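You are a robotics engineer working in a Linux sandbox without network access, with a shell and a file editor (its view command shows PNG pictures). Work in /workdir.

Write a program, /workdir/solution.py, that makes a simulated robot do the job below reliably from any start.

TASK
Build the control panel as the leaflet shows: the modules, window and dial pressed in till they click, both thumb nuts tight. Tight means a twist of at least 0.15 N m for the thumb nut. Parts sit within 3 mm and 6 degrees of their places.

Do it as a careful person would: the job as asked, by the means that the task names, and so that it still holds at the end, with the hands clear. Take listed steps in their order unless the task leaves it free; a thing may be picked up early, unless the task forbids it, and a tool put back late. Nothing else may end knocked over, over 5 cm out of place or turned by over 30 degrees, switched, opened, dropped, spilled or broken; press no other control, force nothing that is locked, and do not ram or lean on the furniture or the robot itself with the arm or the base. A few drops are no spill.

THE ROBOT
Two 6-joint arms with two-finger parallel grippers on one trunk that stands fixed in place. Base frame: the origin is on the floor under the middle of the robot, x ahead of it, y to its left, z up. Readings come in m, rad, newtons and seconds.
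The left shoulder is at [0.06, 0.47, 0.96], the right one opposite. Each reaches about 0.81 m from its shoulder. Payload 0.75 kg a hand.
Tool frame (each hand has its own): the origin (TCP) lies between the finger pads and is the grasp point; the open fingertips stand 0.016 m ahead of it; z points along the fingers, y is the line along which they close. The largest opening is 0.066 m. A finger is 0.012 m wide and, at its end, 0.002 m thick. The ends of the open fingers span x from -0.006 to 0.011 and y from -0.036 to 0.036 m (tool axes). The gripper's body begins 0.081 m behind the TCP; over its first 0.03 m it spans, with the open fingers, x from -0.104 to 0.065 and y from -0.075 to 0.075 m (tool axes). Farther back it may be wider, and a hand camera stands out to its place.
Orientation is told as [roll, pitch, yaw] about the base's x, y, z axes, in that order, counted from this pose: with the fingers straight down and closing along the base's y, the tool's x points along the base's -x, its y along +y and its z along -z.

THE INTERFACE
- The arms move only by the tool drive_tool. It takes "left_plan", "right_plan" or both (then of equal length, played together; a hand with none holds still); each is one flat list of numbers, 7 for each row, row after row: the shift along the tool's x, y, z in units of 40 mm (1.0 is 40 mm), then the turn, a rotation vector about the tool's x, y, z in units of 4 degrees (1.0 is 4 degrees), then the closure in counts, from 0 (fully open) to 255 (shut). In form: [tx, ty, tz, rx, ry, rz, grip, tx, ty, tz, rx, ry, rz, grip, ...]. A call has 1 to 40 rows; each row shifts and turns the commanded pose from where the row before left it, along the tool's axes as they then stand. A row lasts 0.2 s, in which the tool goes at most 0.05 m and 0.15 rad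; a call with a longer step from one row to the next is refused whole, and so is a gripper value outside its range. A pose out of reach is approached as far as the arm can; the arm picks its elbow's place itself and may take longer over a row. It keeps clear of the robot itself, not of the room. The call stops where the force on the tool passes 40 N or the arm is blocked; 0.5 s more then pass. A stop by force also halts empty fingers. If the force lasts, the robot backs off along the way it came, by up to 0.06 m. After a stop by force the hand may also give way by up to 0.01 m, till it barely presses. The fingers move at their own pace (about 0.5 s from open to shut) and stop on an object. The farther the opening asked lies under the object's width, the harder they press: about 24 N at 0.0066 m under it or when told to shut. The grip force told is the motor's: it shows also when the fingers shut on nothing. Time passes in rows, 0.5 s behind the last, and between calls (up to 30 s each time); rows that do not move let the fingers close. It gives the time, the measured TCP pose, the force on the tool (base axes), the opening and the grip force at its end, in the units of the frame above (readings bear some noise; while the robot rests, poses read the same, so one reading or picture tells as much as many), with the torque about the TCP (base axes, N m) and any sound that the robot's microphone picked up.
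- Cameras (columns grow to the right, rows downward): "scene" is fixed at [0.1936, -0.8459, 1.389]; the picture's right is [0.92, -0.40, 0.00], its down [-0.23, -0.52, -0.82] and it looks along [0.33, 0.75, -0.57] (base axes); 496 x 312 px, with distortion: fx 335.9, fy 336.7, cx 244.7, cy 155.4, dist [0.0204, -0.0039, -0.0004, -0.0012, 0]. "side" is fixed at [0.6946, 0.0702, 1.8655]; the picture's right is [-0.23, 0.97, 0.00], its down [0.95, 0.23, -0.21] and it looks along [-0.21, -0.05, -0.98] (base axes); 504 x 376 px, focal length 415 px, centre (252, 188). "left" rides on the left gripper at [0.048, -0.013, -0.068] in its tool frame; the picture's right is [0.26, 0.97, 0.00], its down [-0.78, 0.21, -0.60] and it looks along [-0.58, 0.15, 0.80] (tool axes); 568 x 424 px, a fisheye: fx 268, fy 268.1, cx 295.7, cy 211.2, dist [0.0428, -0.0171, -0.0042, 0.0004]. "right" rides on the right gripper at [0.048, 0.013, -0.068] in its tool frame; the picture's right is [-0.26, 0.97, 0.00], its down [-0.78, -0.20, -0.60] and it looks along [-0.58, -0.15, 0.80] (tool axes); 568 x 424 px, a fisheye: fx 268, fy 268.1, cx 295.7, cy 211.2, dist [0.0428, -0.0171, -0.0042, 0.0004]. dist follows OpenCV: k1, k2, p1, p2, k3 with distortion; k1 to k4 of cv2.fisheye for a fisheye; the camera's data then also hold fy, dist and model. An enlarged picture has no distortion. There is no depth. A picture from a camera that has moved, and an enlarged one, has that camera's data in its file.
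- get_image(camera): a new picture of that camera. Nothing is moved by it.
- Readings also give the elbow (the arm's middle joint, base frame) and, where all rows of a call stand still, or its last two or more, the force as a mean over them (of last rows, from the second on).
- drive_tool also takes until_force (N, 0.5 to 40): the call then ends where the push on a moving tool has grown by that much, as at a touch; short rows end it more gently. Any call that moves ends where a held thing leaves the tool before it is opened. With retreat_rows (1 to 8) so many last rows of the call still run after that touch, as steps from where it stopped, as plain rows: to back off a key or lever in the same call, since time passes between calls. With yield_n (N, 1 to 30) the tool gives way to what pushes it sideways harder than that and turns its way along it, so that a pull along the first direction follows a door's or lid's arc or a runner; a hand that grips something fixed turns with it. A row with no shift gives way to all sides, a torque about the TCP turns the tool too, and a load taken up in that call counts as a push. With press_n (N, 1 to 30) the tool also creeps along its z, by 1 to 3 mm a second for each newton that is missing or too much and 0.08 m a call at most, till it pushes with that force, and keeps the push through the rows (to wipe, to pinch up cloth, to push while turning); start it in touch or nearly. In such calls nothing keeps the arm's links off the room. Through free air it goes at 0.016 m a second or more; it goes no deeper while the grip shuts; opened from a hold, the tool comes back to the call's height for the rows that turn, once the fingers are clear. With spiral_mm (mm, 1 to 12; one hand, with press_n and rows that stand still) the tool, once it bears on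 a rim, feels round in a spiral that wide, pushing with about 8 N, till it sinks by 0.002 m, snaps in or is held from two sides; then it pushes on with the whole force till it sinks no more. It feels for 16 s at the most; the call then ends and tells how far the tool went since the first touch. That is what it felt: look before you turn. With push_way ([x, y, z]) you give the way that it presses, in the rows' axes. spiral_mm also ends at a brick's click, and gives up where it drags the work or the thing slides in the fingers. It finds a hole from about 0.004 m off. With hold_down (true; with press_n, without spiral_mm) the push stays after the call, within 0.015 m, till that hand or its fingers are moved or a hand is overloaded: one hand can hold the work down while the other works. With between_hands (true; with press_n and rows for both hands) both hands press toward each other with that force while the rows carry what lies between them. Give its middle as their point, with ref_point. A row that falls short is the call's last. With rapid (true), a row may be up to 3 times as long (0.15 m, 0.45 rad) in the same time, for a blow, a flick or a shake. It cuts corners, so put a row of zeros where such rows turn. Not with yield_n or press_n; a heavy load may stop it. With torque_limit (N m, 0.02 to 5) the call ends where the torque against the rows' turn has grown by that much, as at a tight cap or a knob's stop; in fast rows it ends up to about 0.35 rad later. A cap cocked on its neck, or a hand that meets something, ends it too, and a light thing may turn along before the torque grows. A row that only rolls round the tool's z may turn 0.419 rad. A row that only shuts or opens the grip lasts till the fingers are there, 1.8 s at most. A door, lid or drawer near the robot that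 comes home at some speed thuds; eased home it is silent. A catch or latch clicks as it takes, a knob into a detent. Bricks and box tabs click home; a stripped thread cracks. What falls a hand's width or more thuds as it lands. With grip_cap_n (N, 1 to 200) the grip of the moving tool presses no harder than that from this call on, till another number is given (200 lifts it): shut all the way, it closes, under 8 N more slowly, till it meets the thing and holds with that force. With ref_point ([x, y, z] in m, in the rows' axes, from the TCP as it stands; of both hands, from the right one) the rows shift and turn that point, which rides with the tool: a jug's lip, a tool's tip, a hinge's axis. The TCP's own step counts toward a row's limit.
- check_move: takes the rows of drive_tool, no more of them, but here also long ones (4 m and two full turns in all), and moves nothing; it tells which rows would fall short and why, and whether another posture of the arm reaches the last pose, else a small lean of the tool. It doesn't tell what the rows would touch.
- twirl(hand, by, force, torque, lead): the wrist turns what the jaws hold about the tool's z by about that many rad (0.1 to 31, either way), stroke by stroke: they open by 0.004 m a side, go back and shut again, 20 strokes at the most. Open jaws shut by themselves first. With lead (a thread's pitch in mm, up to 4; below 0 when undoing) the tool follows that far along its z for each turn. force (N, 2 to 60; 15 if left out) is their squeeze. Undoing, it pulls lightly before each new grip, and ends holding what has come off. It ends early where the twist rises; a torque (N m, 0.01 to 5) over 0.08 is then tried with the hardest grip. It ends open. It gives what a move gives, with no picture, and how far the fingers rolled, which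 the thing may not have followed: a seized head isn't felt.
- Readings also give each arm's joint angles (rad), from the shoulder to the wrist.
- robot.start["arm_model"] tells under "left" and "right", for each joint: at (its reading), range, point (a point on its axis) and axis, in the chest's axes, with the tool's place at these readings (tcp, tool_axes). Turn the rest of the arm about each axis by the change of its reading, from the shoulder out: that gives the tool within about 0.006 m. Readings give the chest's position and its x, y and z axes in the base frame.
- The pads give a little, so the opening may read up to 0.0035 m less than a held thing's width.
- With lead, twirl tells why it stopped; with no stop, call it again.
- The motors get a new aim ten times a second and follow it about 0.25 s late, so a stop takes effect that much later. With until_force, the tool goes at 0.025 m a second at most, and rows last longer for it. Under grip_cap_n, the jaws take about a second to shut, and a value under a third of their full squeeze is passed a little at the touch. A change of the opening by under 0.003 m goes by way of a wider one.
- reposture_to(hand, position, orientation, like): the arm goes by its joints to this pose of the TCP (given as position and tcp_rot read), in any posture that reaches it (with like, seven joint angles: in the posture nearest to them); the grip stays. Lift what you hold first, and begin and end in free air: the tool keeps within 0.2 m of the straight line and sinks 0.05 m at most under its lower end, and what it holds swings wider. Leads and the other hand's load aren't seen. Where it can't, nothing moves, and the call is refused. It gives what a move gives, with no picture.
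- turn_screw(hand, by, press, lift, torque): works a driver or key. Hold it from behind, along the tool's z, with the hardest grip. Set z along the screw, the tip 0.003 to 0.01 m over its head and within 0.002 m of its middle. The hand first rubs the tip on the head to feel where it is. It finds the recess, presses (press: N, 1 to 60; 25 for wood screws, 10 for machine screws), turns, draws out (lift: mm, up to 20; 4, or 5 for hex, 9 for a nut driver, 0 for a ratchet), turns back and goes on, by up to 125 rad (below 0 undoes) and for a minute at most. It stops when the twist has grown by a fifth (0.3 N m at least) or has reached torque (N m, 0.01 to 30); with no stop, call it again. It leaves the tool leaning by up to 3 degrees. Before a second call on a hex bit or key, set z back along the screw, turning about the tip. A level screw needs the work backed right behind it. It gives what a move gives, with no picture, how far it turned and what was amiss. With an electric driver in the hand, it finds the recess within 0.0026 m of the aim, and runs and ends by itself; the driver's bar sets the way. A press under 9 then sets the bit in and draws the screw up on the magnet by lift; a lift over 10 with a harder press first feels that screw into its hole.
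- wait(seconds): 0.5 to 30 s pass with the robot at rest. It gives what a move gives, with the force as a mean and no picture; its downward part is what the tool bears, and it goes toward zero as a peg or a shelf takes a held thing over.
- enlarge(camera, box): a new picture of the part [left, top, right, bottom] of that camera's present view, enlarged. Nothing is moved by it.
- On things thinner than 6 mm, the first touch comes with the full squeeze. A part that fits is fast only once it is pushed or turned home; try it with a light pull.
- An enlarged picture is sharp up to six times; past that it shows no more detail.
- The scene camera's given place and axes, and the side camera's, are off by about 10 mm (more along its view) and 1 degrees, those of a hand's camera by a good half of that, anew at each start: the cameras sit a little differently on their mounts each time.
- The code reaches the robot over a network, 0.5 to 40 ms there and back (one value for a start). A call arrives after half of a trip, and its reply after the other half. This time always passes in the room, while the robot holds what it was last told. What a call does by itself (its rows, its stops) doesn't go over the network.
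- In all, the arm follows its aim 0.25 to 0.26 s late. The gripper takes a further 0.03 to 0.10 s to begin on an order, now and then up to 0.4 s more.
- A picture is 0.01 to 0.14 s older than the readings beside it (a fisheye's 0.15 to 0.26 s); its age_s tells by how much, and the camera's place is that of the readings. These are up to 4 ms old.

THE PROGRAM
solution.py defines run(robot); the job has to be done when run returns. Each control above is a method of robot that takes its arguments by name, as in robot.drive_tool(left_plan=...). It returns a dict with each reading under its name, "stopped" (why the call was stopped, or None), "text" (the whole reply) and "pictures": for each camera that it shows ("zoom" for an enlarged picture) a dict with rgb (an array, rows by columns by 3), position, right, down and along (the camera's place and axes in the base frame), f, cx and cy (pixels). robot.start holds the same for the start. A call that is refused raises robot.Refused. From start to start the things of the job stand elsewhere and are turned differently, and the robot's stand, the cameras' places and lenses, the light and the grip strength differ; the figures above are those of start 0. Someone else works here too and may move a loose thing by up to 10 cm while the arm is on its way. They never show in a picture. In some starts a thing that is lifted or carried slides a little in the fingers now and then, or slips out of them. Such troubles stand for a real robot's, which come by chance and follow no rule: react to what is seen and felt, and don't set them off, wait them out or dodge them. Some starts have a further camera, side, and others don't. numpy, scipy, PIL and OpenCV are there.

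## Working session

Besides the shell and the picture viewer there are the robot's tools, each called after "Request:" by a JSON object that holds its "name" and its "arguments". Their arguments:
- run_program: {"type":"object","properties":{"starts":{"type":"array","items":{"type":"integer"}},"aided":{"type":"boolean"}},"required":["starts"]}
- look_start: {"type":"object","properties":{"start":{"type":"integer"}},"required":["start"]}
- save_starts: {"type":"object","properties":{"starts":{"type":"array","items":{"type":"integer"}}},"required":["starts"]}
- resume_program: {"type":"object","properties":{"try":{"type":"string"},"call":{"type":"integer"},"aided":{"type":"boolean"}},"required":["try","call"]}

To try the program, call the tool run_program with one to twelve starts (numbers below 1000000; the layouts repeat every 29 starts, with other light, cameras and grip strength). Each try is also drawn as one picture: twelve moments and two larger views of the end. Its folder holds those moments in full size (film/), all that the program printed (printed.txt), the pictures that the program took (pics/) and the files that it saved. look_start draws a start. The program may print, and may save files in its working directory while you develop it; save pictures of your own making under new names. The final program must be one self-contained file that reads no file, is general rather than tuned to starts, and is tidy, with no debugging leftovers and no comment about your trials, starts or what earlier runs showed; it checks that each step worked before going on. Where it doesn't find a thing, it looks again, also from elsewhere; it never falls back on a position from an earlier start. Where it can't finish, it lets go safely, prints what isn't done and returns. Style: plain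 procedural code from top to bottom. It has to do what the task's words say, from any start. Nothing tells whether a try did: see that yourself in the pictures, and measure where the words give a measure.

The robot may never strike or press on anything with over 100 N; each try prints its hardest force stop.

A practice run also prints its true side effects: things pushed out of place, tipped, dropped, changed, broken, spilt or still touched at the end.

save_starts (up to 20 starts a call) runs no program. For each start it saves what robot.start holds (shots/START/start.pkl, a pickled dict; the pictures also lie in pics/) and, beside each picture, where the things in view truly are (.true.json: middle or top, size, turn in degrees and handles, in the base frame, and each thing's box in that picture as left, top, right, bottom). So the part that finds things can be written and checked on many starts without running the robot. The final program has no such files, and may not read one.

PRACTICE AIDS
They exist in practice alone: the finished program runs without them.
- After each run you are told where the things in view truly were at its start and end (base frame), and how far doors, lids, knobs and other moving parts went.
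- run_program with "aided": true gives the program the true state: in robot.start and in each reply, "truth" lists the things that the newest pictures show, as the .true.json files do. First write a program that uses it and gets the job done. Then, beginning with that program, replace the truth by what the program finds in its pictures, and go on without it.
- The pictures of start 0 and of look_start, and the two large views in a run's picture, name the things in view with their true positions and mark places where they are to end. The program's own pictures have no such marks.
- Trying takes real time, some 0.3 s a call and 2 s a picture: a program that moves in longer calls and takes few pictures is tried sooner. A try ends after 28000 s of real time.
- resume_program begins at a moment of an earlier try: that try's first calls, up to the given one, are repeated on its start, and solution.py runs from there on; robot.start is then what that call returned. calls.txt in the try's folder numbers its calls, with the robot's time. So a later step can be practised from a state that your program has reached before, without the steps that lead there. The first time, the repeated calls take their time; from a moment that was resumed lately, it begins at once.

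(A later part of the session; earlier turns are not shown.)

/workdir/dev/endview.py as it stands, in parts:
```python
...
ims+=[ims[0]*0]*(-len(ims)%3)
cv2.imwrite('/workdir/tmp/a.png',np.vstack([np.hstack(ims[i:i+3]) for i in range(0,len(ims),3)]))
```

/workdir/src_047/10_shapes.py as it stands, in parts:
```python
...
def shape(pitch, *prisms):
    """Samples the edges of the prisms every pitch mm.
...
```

Request:
{"name": "run_program", "arguments": {"starts": [262,264,266,268,269,271,273,275,277,278,280,281]}}

```text
start 262: the program ran to its end; ended at 2070 s after 1560 calls; force stops 0; side effects: none; picture: runs/047_start262/film.png
truly, at the start (base frame, m): panel housing middle [0.584, -0.002, 0.771], turned 89.0 degrees; circuit board middle [0.422, -0.03, 0.767], turned -90.0 degrees; grey push button middle [0.61, 0.194, 0.764], turned 119.0 degrees; grey push button middle [0.369, 0.274, 0.764], turned -46.0 degrees; grey push button middle [0.417, 0.253, 0.764], turned 50.0 degrees; grey push button middle [0.674, 0.267, 0.764], turned -35.0 degrees; green push button middle [0.667, 0.33, 0.764], turned -112.0 degrees; red push button middle [0.339, 0.113, 0.764], turned -12.0 degrees; light ring middle [0.618, 0.306, 0.754], turned -3.0 degrees; fascia middle [0.595, -0.362, 0.755], turned -90.0 degrees; display module middle [0.588, 0.398, 0.758], turned 93.0 degrees; selector switch middle [0.474, 0.469, 0.758], turned -33.0 degrees; relay middle [0.497, 0.1, 0.757], turned -96.0 degrees; relay middle [0.398, 0.404, 0.757], turned -155.0 degrees; coding plug middle [0.487, 0.141, 0.757], turned 66.0 degrees; buzzer middle [0.475, 0.403, 0.756], turned -10.0 degrees
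truly, at the end (base frame, m): panel housing middle [0.52, -0.013, 0.771], turned 89.0 degrees; circuit board middle [0.52, -0.013, 0.766], turned 89.0 degrees; grey push button middle [0.545, -0.038, 0.774], turned 171.0 degrees; grey push button middle [0.546, 0.046, 0.774], turned -105.0 degrees; grey push button middle [0.545, 0.018, 0.774], turned 101.0 degrees; grey push button middle [0.545, -0.01, 0.774], turned 12.0 degrees; green push button middle [0.546, 0.08, 0.774], turned 137.0 degrees; red push button middle [0.499, 0.086, 0.774], turned -67.0 degrees; light ring middle [0.519, -0.099, 0.776], turned -108.0 degrees; fascia middle [0.52, -0.014, 0.775], turned 89.0 degrees; display module middle [0.5, 0.019, 0.768], turned 89.0 degrees; selector switch middle [0.519, -0.098, 0.777], turned -1.0 degrees; relay middle [0.492, -0.135, 0.767], turned 90.0 degrees; relay middle [0.546, -0.136, 0.767], turned 91.0 degrees; coding plug middle [0.549, 0.11, 0.767], turned 90.0 degrees; buzzer middle [0.548, -0.068, 0.766], turned -80.0 degrees
The control panel is built.

start 264: the program ran to its end; ended at 1833 s after 1288 calls; force stops 0; side effects: none; picture: runs/047_start264/film.png
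truly, at the start (base frame, m): panel housing middle [0.527, 0.202, 0.771], turned -90.0 degrees; circuit board middle [0.392, 0.206, 0.767], turned -90.0 degrees; grey push button middle [0.313, 0.589, 0.764], turned -159.0 degrees; grey push button middle [0.306, 0.548, 0.764], turned -28.0 degrees; grey push button middle [0.31, 0.372, 0.764], turned 176.0 degrees; grey push button middle [0.55, 0.624, 0.764], turned -59.0 degrees; green push button middle [0.606, 0.376, 0.764], turned -121.0 degrees; red push button middle [0.334, 0.509, 0.764], turned -179.0 degrees; light ring middle [0.575, 0.539, 0.754], turned -87.0 degrees; fascia middle [0.494, -0.046, 0.764], turned 0.0 degrees; display module middle [0.429, 0.621, 0.758], turned 82.0 degrees; selector switch middle [0.398, 0.525, 0.767], turned 101.0 degrees; relay middle [0.617, 0.201, 0.757], turned 49.0 degrees; relay middle [0.545, 0.435, 0.757], turned -136.0 degrees; coding plug middle [0.454, 0.402, 0.757], turned 165.0 degrees; buzzer middle [0.311, 0.416, 0.756], turned 149.0 degrees
truly, at the end (base frame, m): panel housing middle [0.508, 0.238, 0.771], turned -97.0 degrees; circuit board middle [0.509, 0.238, 0.766], turned -97.0 degrees; grey push button middle [0.477, 0.181, 0.774], turned 61.0 degrees; grey push button middle [0.483, 0.237, 0.774], turned -142.0 degrees; grey push button middle [0.487, 0.265, 0.774], turned 109.0 degrees; grey push button middle [0.48, 0.209, 0.774], turned -158.0 degrees; green push button middle [0.473, 0.148, 0.774], turned 95.0 degrees; red push button middle [0.519, 0.136, 0.774], turned 143.0 degrees; light ring middle [0.519, 0.322, 0.776], turned -14.0 degrees; fascia middle [0.508, 0.238, 0.775], turned -97.0 degrees; display module middle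 [0.525, 0.203, 0.768], turned -97.0 degrees; selector switch middle [0.519, 0.322, 0.777], turned 83.0 degrees; relay middle [0.496, 0.362, 0.767], turned 82.0 degrees; relay middle [0.55, 0.356, 0.767], turned -98.0 degrees; coding plug middle [0.466, 0.118, 0.767], turned 82.0 degrees; buzzer middle [0.486, 0.295, 0.766], turned -165.0 degrees
Stopped: the thumb nut can't be fitted. Not done: thumb nut, dial, window.

start 266: the program ran to its end; ended at 1509 s after 1170 calls; force stops 0; side effects: none; picture: runs/047_start266/film.png
truly, at the start (base frame, m): panel housing middle [0.503, -0.028, 0.771], turned -92.0 degrees; circuit board middle [0.385, -0.031, 0.767], turned 86.0 degrees; grey push button middle [0.528, 0.253, 0.764], turned -95.0 degrees; grey push button middle [0.353, 0.274, 0.764], turned -33.0 degrees; grey push button middle [0.637, 0.231, 0.764], turned -146.0 degrees; grey push button middle [0.582, -0.059, 0.764], turned 94.0 degrees; green push button middle [0.576, 0.246, 0.764], turned 113.0 degrees; red push button middle [0.33, 0.308, 0.764], turned 81.0 degrees; light ring middle [0.44, 0.164, 0.754], turned 179.0 degrees; fascia middle [0.46, -0.275, 0.764], turned -2.0 degrees; display module middle [0.452, 0.328, 0.758], turned 51.0 degrees; selector switch middle [0.394, 0.229, 0.767], turned -27.0 degrees; relay middle [0.445, 0.398, 0.757], turned 21.0 degrees; relay middle [0.491, 0.418, 0.757], turned 59.0 degrees; coding plug middle [0.399, 0.412, 0.757], turned 14.0 degrees; buzzer middle [0.356, 0.383, 0.756], turned 85.0 degrees
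truly, at the end (base frame, m): panel housing middle [0.501, -0.029, 0.771], turned -91.0 degrees; circuit board middle [0.501, -0.029, 0.766], turned -91.0 degrees; grey push button middle [0.476, -0.032, 0.774], turned 171.0 degrees; grey push button middle [0.475, -0.088, 0.774], turned -100.0 degrees; grey push button middle [0.475, -0.061, 0.774], turned 171.0 degrees; grey push button middle [0.476, -0.005, 0.774], turned 133.0 degrees; green push button middle [0.475, -0.122, 0.774], turned 84.0 degrees; red push button middle [0.522, -0.129, 0.774], turned 51.0 degrees; light ring middle [0.502, 0.056, 0.776], turned -110.0 degrees; fascia middle [0.501, -0.029, 0.775], turned -91.0 degrees; display module middle [0.521, -0.061, 0.768], turned -90.0 degrees; selector switch middle [0.502, 0.056, 0.777], turned -1.0 degrees; relay middle [0.529, 0.093, 0.767], turned 89.0 degrees; relay middle [0.475, 0.094, 0.767], turned 89.0 degrees; coding plug middle [0.472, -0.152, 0.767], turned -91.0 degrees; buzzer middle [0.473, 0.026, 0.766], turned 124.0 degrees
The control panel is built.

start 268: the program ran to its end; ended at 1653 s after 1260 calls; force stops 0; side effects: none; picture: runs/047_start268/film.png
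truly, at the start (base frame, m): panel housing middle [0.541, -0.021, 0.771], turned -88.0 degrees; circuit board middle [0.406, -0.021, 0.767], turned -88.0 degrees; grey push button middle [0.627, 0.084, 0.764], turned -5.0 degrees; grey push button middle [0.501, 0.161, 0.764], turned -111.0 degrees; grey push button middle [0.542, 0.251, 0.764], turned -116.0 degrees; grey push button middle [0.353, 0.199, 0.764], turned -160.0 degrees; green push button middle [0.392, 0.15, 0.764], turned -98.0 degrees; red push button middle [0.483, 0.42, 0.764], turned -137.0 degrees; light ring middle [0.334, 0.294, 0.754], turned 94.0 degrees; fascia middle [0.514, -0.27, 0.764], turned 2.0 degrees; display module middle [0.442, 0.438, 0.756], turned 87.0 degrees; selector switch middle [0.627, 0.267, 0.767], turned -172.0 degrees; relay middle [0.376, 0.349, 0.757], turned 83.0 degrees; relay middle [0.453, 0.182, 0.757], turned 21.0 degrees; coding plug middle [0.629, 0.053, 0.757], turned 134.0 degrees; buzzer middle [0.56, 0.346, 0.756], turned -14.0 degrees
truly, at the end (base frame, m): panel housing middle [0.504, -0.049, 0.771], turned -85.0 degrees; circuit board middle [0.504, -0.049, 0.766], turned -85.0 degrees; grey push button middle [0.477, -0.027, 0.774], turned -89.0 degrees; grey push button middle [0.479, -0.055, 0.774], turned -143.0 degrees; grey push button middle [0.483, -0.111, 0.774], turned 173.0 degrees; grey push button middle [0.481, -0.083, 0.774], turned 106.0 degrees; green push button middle [0.486, -0.145, 0.774], turned -110.0 degrees; red push button middle [0.533, -0.147, 0.774], turned 179.0 degrees; light ring middle [0.497, 0.036, 0.776], turned 177.0 degrees; fascia middle [0.504, -0.049, 0.775], turned -85.0 degrees; display module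 middle [0.526, -0.079, 0.768], turned -86.0 degrees; selector switch middle [0.497, 0.036, 0.777], turned -176.0 degrees; relay middle [0.467, 0.071, 0.767], turned 94.0 degrees; relay middle [0.521, 0.075, 0.767], turned 94.0 degrees; coding plug middle [0.486, -0.175, 0.767], turned -85.0 degrees; buzzer middle [0.471, 0.003, 0.766], turned 42.0 degrees
The control panel is built.

start 269: the program ran to its end; ended at 1706 s after 1336 calls; force stops 0; side effects: none; picture: runs/047_start269/film.png
truly, at the start (base frame, m): panel housing middle [0.557, -0.035, 0.771], turned -90.0 degrees; circuit board middle [0.441, -0.005, 0.767], turned -89.0 degrees; grey push button middle [0.567, 0.296, 0.764], turned 48.0 degrees; grey push button middle [0.652, 0.067, 0.764], turned -135.0 degrees; grey push button middle [0.642, 0.358, 0.764], turned -150.0 degrees; grey push button middle [0.504, 0.313, 0.764], turned -4.0 degrees; green push button middle [0.522, 0.255, 0.764], turned 35.0 degrees; red push button middle [0.637, 0.281, 0.764], turned -69.0 degrees; light ring middle [0.584, 0.378, 0.754], turned 147.0 degrees; fascia middle [0.522, -0.283, 0.764], turned 0.0 degrees; display module middle [0.408, 0.392, 0.758], turned 169.0 degrees; selector switch middle [0.469, 0.304, 0.767], turned -96.0 degrees; relay middle [0.354, 0.097, 0.757], turned 119.0 degrees; relay middle [0.647, 0.129, 0.757], turned -47.0 degrees; coding plug middle [0.511, 0.428, 0.748], turned -37.0 degrees; buzzer middle [0.535, 0.348, 0.756], turned 79.0 degrees
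truly, at the end (base frame, m): panel housing middle [0.516, -0.176, 0.771], turned -91.0 degrees; circuit board middle [0.516, -0.176, 0.766], turned -91.0 degrees; grey push button middle [0.491, -0.179, 0.774], turned -46.0 degrees; grey push button middle [0.491, -0.151, 0.774], turned -121.0 degrees; grey push button middle [0.49, -0.236, 0.774], turned -131.0 degrees; grey push button middle [0.49, -0.208, 0.774], turned 8.0 degrees; green push button middle [0.49, -0.27, 0.774], turned 78.0 degrees; red push button middle [0.537, -0.277, 0.774], turned -88.0 degrees; light ring middle [0.518, -0.091, 0.776], turned -147.0 degrees; fascia middle [0.517, -0.176, 0.775], turned -91.0 degrees; display module middle [0.536, -0.208, 0.768], turned -91.0 degrees; selector switch middle [0.518, -0.091, 0.777], turned 89.0 degrees; relay middle [0.491, -0.054, 0.767], turned 90.0 degrees; relay middle [0.545, -0.054, 0.767], turned -91.0 degrees; coding plug middle [0.486, -0.3, 0.767], turned -90.0 degrees; buzzer middle [0.488, -0.122, 0.766], turned 152.0 degrees
The control panel is built.

start 271: the program ran to its end; ended at 1543 s after 1189 calls; force stops 0; side effects: none; picture: runs/047_start271/film.png
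truly, at the start (base frame, m): panel housing middle [0.557, -0.035, 0.771], turned -90.0 degrees; circuit board middle [0.422, -0.03, 0.767], turned -90.0 degrees; grey push button middle [0.47, 0.32, 0.764], turned 127.0 degrees; grey push button middle [0.638, 0.109, 0.764], turned -119.0 degrees; grey push button middle [0.666, 0.276, 0.764], turned 16.0 degrees; grey push button middle [0.348, 0.286, 0.764], turned 142.0 degrees; green push button middle [0.466, 0.367, 0.764], turned 11.0 degrees; red push button middle [0.524, 0.33, 0.764], turned 89.0 degrees; light ring middle [0.472, 0.428, 0.75], turned 174.0 degrees; fascia middle [0.522, -0.283, 0.764], turned 0.0 degrees; display module middle [0.403, 0.176, 0.758], turned 119.0 degrees; selector switch middle [0.627, 0.34, 0.767], turned 8.0 degrees; relay middle [0.559, 0.4, 0.757], turned -167.0 degrees; relay middle [0.651, 0.204, 0.757], turned 58.0 degrees; coding plug middle [0.366, 0.345, 0.757], turned 77.0 degrees; buzzer middle [0.415, 0.429, 0.747], turned 0.0 degrees
truly, at the end (base frame, m): panel housing middle [0.521, -0.202, 0.771], turned -87.0 degrees; circuit board middle [0.522, -0.202, 0.766], turned -87.0 degrees; grey push button middle [0.5, -0.263, 0.774], turned 47.0 degrees; grey push button middle [0.496, -0.179, 0.774], turned -157.0 degrees; grey push button middle [0.497, -0.206, 0.774], turned -52.0 degrees; grey push button middle [0.498, -0.235, 0.774], turned 89.0 degrees; green push button middle [0.5, -0.297, 0.774], turned -57.0 degrees; red push button middle [0.548, -0.301, 0.774], turned 42.0 degrees; light ring middle [0.518, -0.117, 0.776], turned 162.0 degrees; fascia middle [0.522, -0.202, 0.775], turned -87.0 degrees; display module middle [0.543,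 -0.233, 0.768], turned -88.0 degrees; selector switch middle [0.518, -0.117, 0.777], turned -88.0 degrees; relay middle [0.489, -0.081, 0.767], turned -87.0 degrees; relay middle [0.543, -0.079, 0.767], turned 93.0 degrees; coding plug middle [0.499, -0.327, 0.767], turned -87.0 degrees; buzzer middle [0.49, -0.149, 0.766], turned -25.0 degrees
The control panel is built.

start 273: the program ran to its end; ended at 1698 s after 1300 calls; force stops 0; side effects: none; picture: runs/047_start273/film.png
truly, at the start (base frame, m): panel housing middle [0.537, -0.176, 0.771], turned -86.0 degrees; circuit board middle [0.402, -0.18, 0.767], turned -86.0 degrees; grey push button middle [0.333, -0.213, 0.764], turned -37.0 degrees; grey push button middle [0.338, 0.107, 0.764], turned -14.0 degrees; grey push button middle [0.317, 0.006, 0.764], turned -122.0 degrees; grey push button middle [0.562, 0.202, 0.764], turned 89.0 degrees; green push button middle [0.446, 0.137, 0.764], turned -133.0 degrees; red push button middle [0.568, 0.158, 0.764], turned -77.0 degrees; light ring middle [0.468, 0.262, 0.754], turned 32.0 degrees; fascia middle [0.659, -0.573, 0.758], turned 101.0 degrees; display module middle [0.592, 0.061, 0.758], turned 107.0 degrees; selector switch middle [0.406, 0.218, 0.767], turned -163.0 degrees; relay middle [0.323, 0.06, 0.757], turned 5.0 degrees; relay middle [0.523, 0.149, 0.757], turned 139.0 degrees; coding plug middle [0.483, 0.168, 0.757], turned 75.0 degrees; buzzer middle [0.327, -0.076, 0.756], turned 6.0 degrees
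truly, at the end (base frame, m): panel housing middle [0.509, -0.227, 0.771], turned -81.0 degrees; circuit board middle [0.509, -0.227, 0.766], turned -81.0 degrees; grey push button middle [0.48, -0.207, 0.774], turned -94.0 degrees; grey push button middle [0.49, -0.262, 0.774], turned -5.0 degrees; grey push button middle [0.485, -0.234, 0.774], turned -122.0 degrees; grey push button middle [0.493, -0.29, 0.774], turned 27.0 degrees; green push button middle [0.499, -0.323, 0.774], turned -82.0 degrees; red push button middle [0.546, -0.322, 0.774], turned -74.0 degrees; light ring middle [0.496, -0.143, 0.776], turned 92.0 degrees; fascia middle [0.509, -0.226, 0.775], turned -81.0 degrees; display module middle [0.534, -0.255, 0.768], turned -81.0 degrees; selector switch middle [0.496, -0.143, 0.777], turned -171.0 degrees; relay middle [0.464, -0.11, 0.767], turned -81.0 degrees; relay middle [0.517, -0.102, 0.767], turned 99.0 degrees; coding plug middle [0.5, -0.354, 0.767], turned -82.0 degrees; buzzer middle [0.472, -0.178, 0.766], turned 45.0 degrees
The control panel is built.

start 275: the program ran to its end; ended at 1806 s after 1397 calls; force stops 0; side effects: none; picture: runs/047_start275/film.png
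truly, at the start (base frame, m): panel housing middle [0.58, -0.028, 0.771], turned -91.0 degrees; circuit board middle [0.445, -0.022, 0.767], turned -91.0 degrees; grey push button middle [0.448, 0.212, 0.764], turned -47.0 degrees; grey push button middle [0.446, 0.256, 0.764], turned 42.0 degrees; grey push button middle [0.433, 0.299, 0.764], turned -43.0 degrees; grey push button middle [0.466, 0.152, 0.764], turned 5.0 degrees; green push button middle [0.461, 0.383, 0.764], turned 98.0 degrees; red push button middle [0.557, 0.388, 0.764], turned 103.0 degrees; light ring middle [0.684, 0.35, 0.754], turned 79.0 degrees; fascia middle [0.622, -0.39, 0.759], turned 94.0 degrees; display module middle [0.401, 0.167, 0.758], turned 169.0 degrees; selector switch middle [0.629, 0.413, 0.767], turned -142.0 degrees; relay middle [0.589, 0.216, 0.757], turned 93.0 degrees; relay middle [0.367, 0.303, 0.757], turned -122.0 degrees; coding plug middle [0.472, 0.418, 0.757], turned 74.0 degrees; buzzer middle [0.625, 0.315, 0.756], turned 143.0 degrees
truly, at the end (base frame, m): panel housing middle [0.535, -0.314, 0.771], turned -89.0 degrees; circuit board middle [0.535, -0.314, 0.766], turned -89.0 degrees; grey push button middle [0.51, -0.319, 0.774], turned -140.0 degrees; grey push button middle [0.51, -0.347, 0.774], turned -166.0 degrees; grey push button middle [0.511, -0.375, 0.774], turned -110.0 degrees; grey push button middle [0.509, -0.291, 0.774], turned -100.0 degrees; green push button middle [0.512, -0.409, 0.774], turned 63.0 degrees; red push button middle [0.558, -0.414, 0.774], turned 40.0 degrees; light ring middle [0.534, -0.229, 0.776], turned 69.0 degrees; fascia middle [0.535, -0.315, 0.775], turned -89.0 degrees; display module middle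 [0.556, -0.346, 0.768], turned -89.0 degrees; selector switch middle [0.533, -0.229, 0.777], turned 91.0 degrees; relay middle [0.56, -0.192, 0.767], turned 91.0 degrees; relay middle [0.506, -0.193, 0.767], turned 91.0 degrees; coding plug middle [0.509, -0.439, 0.767], turned -89.0 degrees; buzzer middle [0.505, -0.261, 0.766], turned 102.0 degrees
The control panel is built.

start 277: the program ran to its end; ended at 1774 s after 1404 calls; force stops 0; side effects: none; picture: runs/047_start277/film.png
truly, at the start (base frame, m): panel housing middle [0.525, -0.011, 0.771], turned -93.0 degrees; circuit board middle [0.373, -0.065, 0.767], turned -93.0 degrees; grey push button middle [0.619, 0.025, 0.764], turned 128.0 degrees; grey push button middle [0.422, 0.314, 0.764], turned 172.0 degrees; grey push button middle [0.612, 0.346, 0.764], turned -97.0 degrees; grey push button middle [0.427, 0.281, 0.764], turned 172.0 degrees; green push button middle [0.417, 0.393, 0.764], turned -40.0 degrees; red push button middle [0.63, 0.089, 0.764], turned 4.0 degrees; light ring middle [0.483, 0.398, 0.754], turned 45.0 degrees; fascia middle [0.632, -0.347, 0.763], turned -28.0 degrees; display module middle [0.404, 0.132, 0.758], turned -171.0 degrees; selector switch middle [0.351, 0.375, 0.767], turned -31.0 degrees; relay middle [0.403, 0.248, 0.757], turned -115.0 degrees; relay middle [0.326, 0.324, 0.757], turned 74.0 degrees; coding plug middle [0.386, 0.441, 0.757], turned 1.0 degrees; buzzer middle [0.638, 0.296, 0.756], turned 62.0 degrees
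truly, at the end (base frame, m): panel housing middle [0.493, -0.017, 0.771], turned -94.0 degrees; circuit board middle [0.493, -0.017, 0.766], turned -94.0 degrees; grey push button middle [0.47, 0.009, 0.774], turned 78.0 degrees; grey push button middle [0.465, -0.047, 0.774], turned 97.0 degrees; grey push button middle [0.464, -0.075, 0.774], turned -159.0 degrees; grey push button middle [0.468, -0.019, 0.774], turned 72.0 degrees; green push button middle [0.461, -0.108, 0.774], turned -105.0 degrees; red push button middle [0.507, -0.118, 0.774], turned -131.0 degrees; light ring middle [0.499, 0.068, 0.776], turned -57.0 degrees; fascia middle [0.492, -0.017, 0.775], turned -94.0 degrees; display module middle [0.511, -0.05, 0.768], turned -94.0 degrees; selector switch middle [0.499, 0.068, 0.777], turned -94.0 degrees; relay middle [0.529, 0.103, 0.767], turned 85.0 degrees; relay middle [0.475, 0.107, 0.767], turned 85.0 degrees; coding plug middle [0.456, -0.138, 0.767], turned -94.0 degrees; buzzer middle [0.468, 0.039, 0.766], turned 85.0 degrees
The control panel is built.

start 278: the program ran to its end; ended at 1833 s after 1407 calls; force stops 0; side effects: none; picture: runs/047_start278/film.png
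truly, at the start (base frame, m): panel housing middle [0.507, -0.185, 0.771], turned -90.0 degrees; circuit board middle [0.352, -0.184, 0.767], turned 95.0 degrees; grey push button middle [0.405, 0.219, 0.764], turned -172.0 degrees; grey push button middle [0.499, 0.261, 0.764], turned 16.0 degrees; grey push button middle [0.404, 0.059, 0.764], turned -15.0 degrees; grey push button middle [0.575, 0.073, 0.764], turned -69.0 degrees; green push button middle [0.285, 0.012, 0.764], turned -42.0 degrees; red push button middle [0.553, 0.278, 0.755], turned -19.0 degrees; light ring middle [0.512, 0.207, 0.754], turned -121.0 degrees; fascia middle [0.626, -0.536, 0.755], turned -119.0 degrees; display module middle [0.38, 0.007, 0.758], turned 15.0 degrees; selector switch middle [0.3, 0.206, 0.767], turned 124.0 degrees; relay middle [0.336, 0.126, 0.757], turned -44.0 degrees; relay middle [0.577, 0.155, 0.757], turned -98.0 degrees; coding plug middle [0.543, 0.001, 0.757], turned -49.0 degrees; buzzer middle [0.585, 0.197, 0.756], turned -119.0 degrees
truly, at the end (base frame, m): panel housing middle [0.493, -0.243, 0.771], turned -86.0 degrees; circuit board middle [0.493, -0.242, 0.766], turned -86.0 degrees; grey push button middle [0.47, -0.276, 0.774], turned 169.0 degrees; grey push button middle [0.472, -0.303, 0.774], turned -4.0 degrees; grey push button middle [0.467, -0.22, 0.774], turned -116.0 degrees; grey push button middle [0.468, -0.248, 0.774], turned -176.0 degrees; green push button middle [0.474, -0.338, 0.774], turned -174.0 degrees; red push button middle [0.522, -0.341, 0.774], turned -95.0 degrees; light ring middle [0.487, -0.158, 0.776], turned 108.0 degrees; fascia middle [0.492, -0.243, 0.775], turned -86.0 degrees; display module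 middle [0.515, -0.273, 0.768], turned -87.0 degrees; selector switch middle [0.488, -0.158, 0.777], turned 4.0 degrees; relay middle [0.458, -0.122, 0.767], turned -86.0 degrees; relay middle [0.512, -0.119, 0.767], turned 93.0 degrees; coding plug middle [0.473, -0.368, 0.767], turned -86.0 degrees; buzzer middle [0.461, -0.19, 0.766], turned 108.0 degrees
The control panel is built.

start 280: the program ran to its end; ended at 1677 s after 1285 calls; force stops 0; side effects: none; picture: runs/047_start280/film.png
truly, at the start (base frame, m): panel housing middle [0.557, -0.035, 0.771], turned -90.0 degrees; circuit board middle [0.422, -0.03, 0.767], turned -90.0 degrees; grey push button middle [0.338, 0.362, 0.764], turned 117.0 degrees; grey push button middle [0.64, -0.059, 0.764], turned -18.0 degrees; grey push button middle [0.352, 0.208, 0.764], turned 170.0 degrees; grey push button middle [0.431, 0.156, 0.764], turned -85.0 degrees; green push button middle [0.587, 0.329, 0.764], turned 117.0 degrees; red push button middle [0.337, 0.305, 0.764], turned -79.0 degrees; light ring middle [0.515, 0.459, 0.745], turned -130.0 degrees; fascia middle [0.492, -0.276, 0.764], turned 10.0 degrees; display module middle [0.526, 0.348, 0.758], turned 121.0 degrees; selector switch middle [0.505, 0.245, 0.767], turned 85.0 degrees; relay middle [0.396, 0.384, 0.757], turned -25.0 degrees; relay middle [0.633, 0.236, 0.757], turned 140.0 degrees; coding plug middle [0.499, 0.222, 0.757], turned 176.0 degrees; buzzer middle [0.639, 0.108, 0.756], turned -16.0 degrees
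truly, at the end (base frame, m): panel housing middle [0.519, -0.184, 0.771], turned -88.0 degrees; circuit board middle [0.519, -0.183, 0.766], turned -88.0 degrees; grey push button middle [0.497, -0.244, 0.774], turned 61.0 degrees; grey push button middle [0.493, -0.16, 0.774], turned -53.0 degrees; grey push button middle [0.495, -0.216, 0.774], turned 99.0 degrees; grey push button middle [0.494, -0.188, 0.774], turned -170.0 degrees; green push button middle [0.498, -0.278, 0.774], turned 22.0 degrees; red push button middle [0.545, -0.282, 0.774], turned -133.0 degrees; light ring middle [0.516, -0.098, 0.776], turned 132.0 degrees; fascia middle [0.519, -0.184, 0.775], turned -88.0 degrees; display module middle [0.54, -0.215, 0.768], turned -88.0 degrees; selector switch middle [0.515, -0.099, 0.777], turned -177.0 degrees; relay middle [0.487, -0.063, 0.767], turned -88.0 degrees; relay middle [0.541, -0.06, 0.767], turned 94.0 degrees; coding plug middle [0.496, -0.309, 0.767], turned 93.0 degrees; buzzer middle [0.488, -0.131, 0.766], turned -28.0 degrees
The control panel is built.

start 281: the program ran to its end; ended at 1752 s after 1342 calls; force stops 0; side effects: none; picture: runs/047_start281/film.png
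truly, at the start (base frame, m): panel housing middle [0.557, -0.035, 0.771], turned -90.0 degrees; circuit board middle [0.403, -0.098, 0.767], turned 101.0 degrees; grey push button middle [0.636, 0.338, 0.764], turned 68.0 degrees; grey push button middle [0.385, 0.407, 0.764], turned 92.0 degrees; grey push button middle [0.442, 0.142, 0.764], turned -130.0 degrees; grey push button middle [0.485, 0.408, 0.764], turned -57.0 degrees; green push button middle [0.551, 0.153, 0.764], turned -130.0 degrees; red push button middle [0.342, 0.193, 0.764], turned 41.0 degrees; light ring middle [0.571, 0.321, 0.754], turned 36.0 degrees; fascia middle [0.65, -0.433, 0.758], turned -76.0 degrees; display module middle [0.434, 0.218, 0.758], turned -166.0 degrees; selector switch middle [0.539, 0.43, 0.762], turned -84.0 degrees; relay middle [0.504, 0.22, 0.757], turned 112.0 degrees; relay middle [0.452, 0.262, 0.757], turned -2.0 degrees; coding plug middle [0.605, 0.264, 0.757], turned 158.0 degrees; buzzer middle [0.436, 0.294, 0.756], turned 120.0 degrees
truly, at the end (base frame, m): panel housing middle [0.516, -0.142, 0.771], turned -88.0 degrees; circuit board middle [0.516, -0.142, 0.766], turned -88.0 degrees; grey push button middle [0.491, -0.146, 0.774], turned -51.0 degrees; grey push button middle [0.494, -0.202, 0.774], turned 67.0 degrees; grey push button middle [0.49, -0.118, 0.774], turned -109.0 degrees; grey push button middle [0.492, -0.174, 0.774], turned -77.0 degrees; green push button middle [0.495, -0.236, 0.774], turned -112.0 degrees; red push button middle [0.542, -0.24, 0.774], turned 46.0 degrees; light ring middle [0.513, -0.056, 0.776], turned 86.0 degrees; fascia middle [0.517, -0.141, 0.775], turned -88.0 degrees; display module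 middle [0.538, -0.173, 0.768], turned -87.0 degrees; selector switch middle [0.513, -0.057, 0.777], turned 92.0 degrees; relay middle [0.538, -0.019, 0.767], turned -88.0 degrees; relay middle [0.485, -0.021, 0.767], turned 92.0 degrees; coding plug middle [0.493, -0.267, 0.767], turned 93.0 degrees; buzzer middle [0.485, -0.089, 0.766], turned -162.0 degrees
The control panel is built.
```

View /workdir/runs/047_start264/film.png

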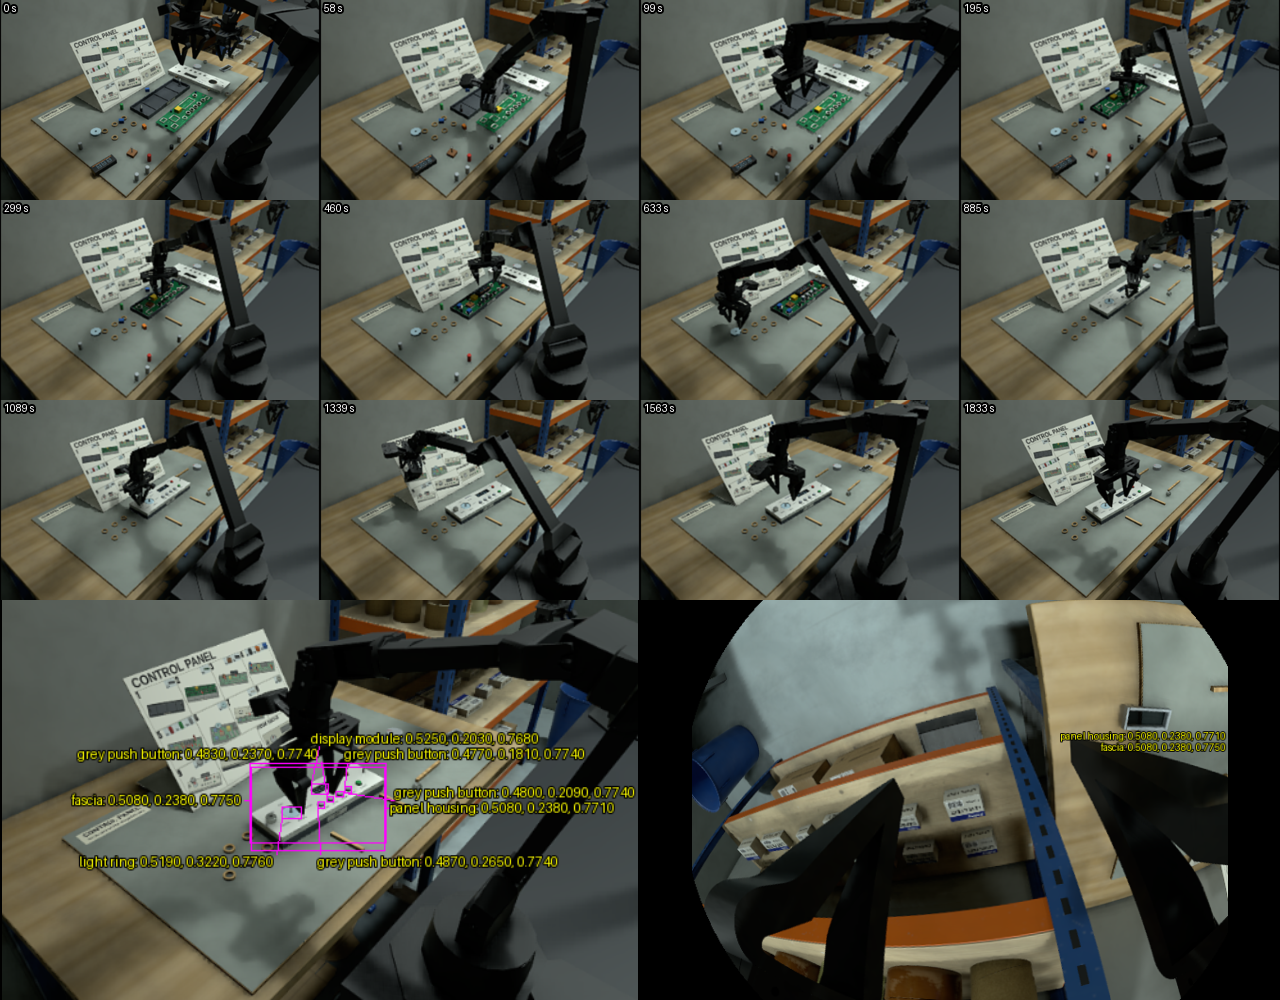

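```bash
cd /workdir; cat src/75_nuts.py; tail -n +960 runs/047_start264/calls.txt | awk '{printf "%s", substr($4,1,1); if(NR%100==0) print " " $1, $2}'; echo; ls runs/047_start264/pics | grep png | tr '\n' ' '; ls runs/047_start264/film
```

```text
# ---------------------------------------------------------------- the thumb nuts

STROKE = 2.75
PITCH = MM / (2 * np.pi)
UPRIGHT_SPAN = 0.565
TIGHT = 0.18
# A nut runs free for at least so many long turns of the wrist. From there on they are short.
FREE_RUN = 42


def on_axis(arm, axis, twist, spot):
    """The tool's pose with a spot of its own at that point of the nut's axis, and as upright as the reach allows."""
    outward = (axis - arm["shoulder"]) * [1, 1, 0]
    lean = np.cross(-Z, unit(outward)) * max(0, np.linalg.norm(outward) - UPRIGHT_SPAN - 3 * MM) / TOOL_LENGTH
    pose = posed(arm, axis, lean, twist)
    return shifted(pose, axis - carry(pose, spot))


def grip_nut(bench, arm, nut):
    """Looks where the nut is now, and shuts the fingers high on its knurl. Gives the point of its axis between them."""
    view = look(arm, middle_of(nut), 0.035)
    score, pose = recognise(view, nut, [frame(None, nut["pose"][:3, 3] + z * MM * Z) for z in (0, -3, 3)], 9)
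    note(" nut", score, pose[:3, 3] / MM, (pose[2, 3] - bench["things"][0]["pose"][2, 3]) / MM - 33)
    show(view, NUT, pose, (), score)
    if score < 0.5:
        raise RuntimeError("the thumb nut can't be made out on its stud")
    place_panel(bench, shifted(bench["things"][0]["pose"], (pose[:3, 3] - nut["pose"][:3, 3]) * [1, 1, 0]))
    nut["pose"] = shifted(pose, max(0, bench["things"][0]["pose"][2, 3] + 33 * MM - pose[2, 3]) * Z)
    axis = middle_of(nut) + 4 * MM * Z
    approach(arm, on_axis(arm, axis, STROKE, PAD - MM * X), 0.8)
    set_gap(arm, 0)
    drive(arm, [], 3)
    if abs(arm["gap"] - 21 * MM) > 3 * MM:
        raise RuntimeError("the fingers missed the thumb nut")
    return axis


def twists_in(torques):
    """What the later torques have beyond the wrist's friction, which the free run shows."""
    return np.array(torques[FREE_RUN:]) - np.median(torques[:FREE_RUN] or 0)


def is_tight(torques):
    return sum(twists_in(torques) > TIGHT) >= 3


def turn_nut(arm, axis, torques):
    """One stroke of the wrist, pressing down so that the panel stays put. It ends early if the fingers slide off.

    Adds the torques that it reads, and gives the twist that it ends at.
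    """
    spot = carry(inverse(tool_pose(arm)), axis) * X + PAD * Z
    start, twist, gripping = carry(tool_pose(arm), spot), STROKE, True
    while gripping and twist > -STROKE and not is_tight(torques):
        short = 0.07 if sum(twists_in(torques)[-12:] > 0.09) > 1 else 0.2
        steps, press = ([0.265, 0.53, 0.795], 4) if len(torques) < FREE_RUN else ([short], 6)
        twists = np.maximum(twist - np.array(steps), -STROKE)
        reply = push(arm, [(on_axis(arm, start + PITCH * (twist - STROKE) * Z, twist, spot), -press * Z) for twist in twists],
                     rapid=True)
        twist, drift = twists[-1], (carry(tool_pose(arm), spot) - axis) / MM
        gripping = drift[2] > -5.5 and np.hypot(*drift[:2]) < 7
        torques.append(-arm["read"][:3, 2] @ reply[arm["name"] + "_torque"] * gripping)
        note("  turn", twist, drift, -arm["read"][:3, 2] @ reply[arm["name"] + "_torque"], arm["gap"] / MM, len(torques))
    return twist


def screw_down(bench, nut):
    """Runs the nut down its stud stroke by stroke, till the wrist feels that it is tight."""
    arm = min(bench["arms"], key=lambda arm: np.linalg.norm(middle_of(nut) - arm["shoulder"]))
    gap, torques = opening(22 * MM, 7), nut.setdefault("torques", [])
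    set_gap(arm, gap)
    travel(bench, arm, on_axis(arm, middle_of(nut) + 0.025 * Z, STROKE, PAD))
    try:
        for _ in range(16):
            axis = grip_nut(bench, arm, nut)
            twist = turn_nut(arm, axis, torques)
            if is_tight(torques):
                return
            relax(arm)
            set_gap(arm, gap)
            drive(arm, [], 2)
            get_in_step(arm)
            twists = np.linspace(twist, STROKE, 3 + int((STROKE - twist) / 0.38))
            push(arm, [(on_axis(arm, axis + 5 * MM * Z, twist, PAD), np.zeros(3)) for twist in twists], 2, rapid=True)
        raise RuntimeError("the thumb nut doesn't get tight")
    finally:
        release(bench, arm, gap)
dedrderderderderderdedrderdrderderderdrderderdrderderderderderderderderderderderdedrderderderdrderdr 1059 1460.6
derdedrderderderderderderderderderderderderderderderderderdedrderderderdrderdrderderdrddrdrddeddedrd 1159 1644.6
erddederdedrderderderderdrderderderderderderderderderderderderderdedrderderderderderderdrdrdrdrdrdrd 1259 1809.5
rdrdrdrdrdrdrdrdrdrdrd
000_left.png 000_right.png 000_scene.png 000_side.png 007_zoom.png 008_zoom.png 011_zoom.png 013_zoom.png 015_zoom.png 018_zoom.png 020_zoom.png 023_zoom.png 025_zoom.png 029_zoom.png 030_zoom.png 033_zoom.png 035_zoom.png 038_zoom.png 040_zoom.png 043_zoom.png 045_zoom.png 048_zoom.png 052_zoom.png 055_zoom.png 059_zoom.png 062_zoom.png 066_zoom.png 069_zoom.png 073_zoom.png 076_zoom.png 081_zoom.png 085_zoom.png 088_zoom.png 092_zoom.png 097_zoom.png 1000_zoom.png 1003_zoom.png 1006_zoom.png 1009_zoom.png 1012_zoom.png 1015_zoom.png 1018_zoom.png 101_zoom.png 1022_zoom.png 1025_zoom.png 1028_zoom.png 1031_zoom.png 1034_zoom.png 1037_zoom.png 1041_zoom.png 1047_zoom.png 104_zoom.png 1050_zoom.png 1053_zoom.png 1058_zoom.png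 1061_zoom.png 1066_zoom.png 1069_zoom.png 1072_zoom.png 1076_zoom.png 1079_zoom.png 107_zoom.png 1082_zoom.png 1085_zoom.png 1088_zoom.png 1091_zoom.png 1094_zoom.png 1097_zoom.png 1100_zoom.png 1104_zoom.png 1107_zoom.png 1110_zoom.png 1115_zoom.png 111_zoom.png 1120_zoom.png 1123_zoom.png 1127_zoom.png 1131_zoom.png 1134_zoom.png 1137_zoom.png 1140_zoom.png 1143_zoom.png 1146_zoom.png 1149_zoom.png 114_zoom.png 1152_zoom.png 1155_zoom.png 1158_zoom.png 1161_zoom.png 1164_zoom.png 1168_zoom.png 1171_zoom.png 1174_zoom.png 1177_zoom.png 1180_zoom.png 1184_zoom.png 1187_zoom.png 1190_zoom.png 1195_zoom.png 119_zoom.png 1200_zoom.png 1203_zoom.png 1216_zoom.png 1221_zoom.png 1226_zoom.png 122_zoom.png 1232_zoom.png 1235_zoom.png 1238_zoom.png 1242_zoom.png 1245_zoom.png 1248_zoom.png 1251_zoom.png 1256_zoom.png 1259_zoom.png 1262_zoom.png 1265_zoom.png 1269_zoom.png 1272_zoom.png 1275_zoom.png 1278_zoom.png 1281_zoom.png 1284_zoom.png 1287_zoom.png 1290_zoom.png 1293_zoom.png 1296_zoom.png 1300_zoom.png 1303_zoom.png 1306_zoom.png 1309_zoom.png 1312_zoom.png 1315_zoom.png 144_zoom.png 148_zoom.png 151_zoom.png 156_zoom.png 160_zoom.png 161_zoom.png 172_zoom.png 175_zoom.png 181_zoom.png 184_zoom.png 185_zoom.png 208_zoom.png 211_zoom.png 217_zoom.png 220_zoom.png 221_zoom.png 233_zoom.png 236_zoom.png 240_zoom.png 243_zoom.png 244_zoom.png 260_zoom.png 264_zoom.png 268_zoom.png 271_zoom.png 272_zoom.png 290_zoom.png 293_zoom.png 301_zoom.png 304_zoom.png 305_zoom.png 317_zoom.png 320_zoom.png 326_zoom.png 329_zoom.png 330_zoom.png 346_zoom.png 347_zoom.png 350_zoom.png 353_zoom.png 358_zoom.png 361_zoom.png 362_zoom.png 378_zoom.png 379_zoom.png 382_zoom.png 385_zoom.png 389_zoom.png 392_zoom.png 393_zoom.png 412_zoom.png 413_zoom.png 416_zoom.png 419_zoom.png 424_zoom.png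 427_zoom.png 428_zoom.png 446_zoom.png 447_zoom.png 451_zoom.png 454_zoom.png 461_zoom.png 464_zoom.png 465_zoom.png 487_zoom.png 488_zoom.png 491_zoom.png 494_zoom.png 498_zoom.png 502_zoom.png 503_zoom.png 524_zoom.png 525_zoom.png 528_zoom.png 532_zoom.png 536_zoom.png 539_zoom.png 540_zoom.png 560_zoom.png 561_zoom.png 566_zoom.png 570_zoom.png 573_zoom.png 586_zoom.png 591_zoom.png 612_zoom.png 616_zoom.png 619_zoom.png 623_zoom.png 629_zoom.png 632_zoom.png 635_zoom.png 638_zoom.png 642_zoom.png 645_zoom.png 648_zoom.png 651_zoom.png 654_zoom.png 657_zoom.png 660_zoom.png 663_zoom.png 666_zoom.png 669_zoom.png 672_zoom.png 675_zoom.png 680_zoom.png 683_zoom.png 686_zoom.png 689_zoom.png 692_zoom.png 695_zoom.png 699_zoom.png 702_zoom.png 706_zoom.png 709_zoom.png 712_zoom.png 715_zoom.png 719_zoom.png 722_zoom.png 725_zoom.png 728_zoom.png 731_zoom.png 734_zoom.png 737_zoom.png 740_zoom.png 743_zoom.png 746_zoom.png 749_zoom.png 752_zoom.png 757_zoom.png 760_zoom.png 763_zoom.png 768_zoom.png 773_zoom.png 776_zoom.png 779_zoom.png 782_zoom.png 786_zoom.png 789_zoom.png 798_zoom.png 802_zoom.png 806_zoom.png 809_zoom.png 810_zoom.png 823_zoom.png 824_zoom.png 827_zoom.png 843_zoom.png 858_zoom.png 872_zoom.png 887_zoom.png 901_zoom.png 919_zoom.png 958_zoom.png 974_zoom.png 987_zoom.png 990_zoom.png 993_zoom.png 997_zoom.png 00_0s.png
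01_58s.png
02_99s.png
03_195s.png
04_299s.png
05_460s.png
06_633s.png
07_885s.png
08_1089s.png
09_1339s.png
10_1563s.png
11_1833s.png
```

```bash
cd /workdir; cat > dev/mt.py <<'E'
import sys,cv2,numpy as np
d='/workdir/runs/%03d_start%s/pics/'%(int(sys.argv[1]),sys.argv[2]); ims=[]; S=170
for n in sys.argv[3:]:
    im=cv2.imread(d+'%03d_zoom.png'%int(n)); k=S/max(im.shape[:2]); im=cv2.resize(im,(int(im.shape[1]*k),int(im.shape[0]*k)),interpolation=cv2.INTER_AREA); im=(255*(im/255)**.7).astype(np.uint8)
    cv2.putText(im,n,(2,12),0,.45,(0,255,255),1); ims.append(np.pad(im,((0,S-im.shape[0]),(0,S-im.shape[1]),(0,0))))
c=min(len(ims),8); ims+=[ims[0]*0]*(-len(ims)%c); cv2.imwrite('/workdir/tmp/a.png',np.vstack([np.hstack(ims[i:i+c]) for i in range(0,len(ims),c)]))
E
python3 dev/mt.py 47 264 612 616 619 623 629 632 635 680 683 686 689 695 699 702 757 760 763 768 773 776 779 782 786 789 798 802 806 987 990 993 997 1000 1047 1050 1058 1061 1115 1120 1123 1127 1195 1200 1203 1216 1221 1226 1312 1315
```

```text
(no output)
```

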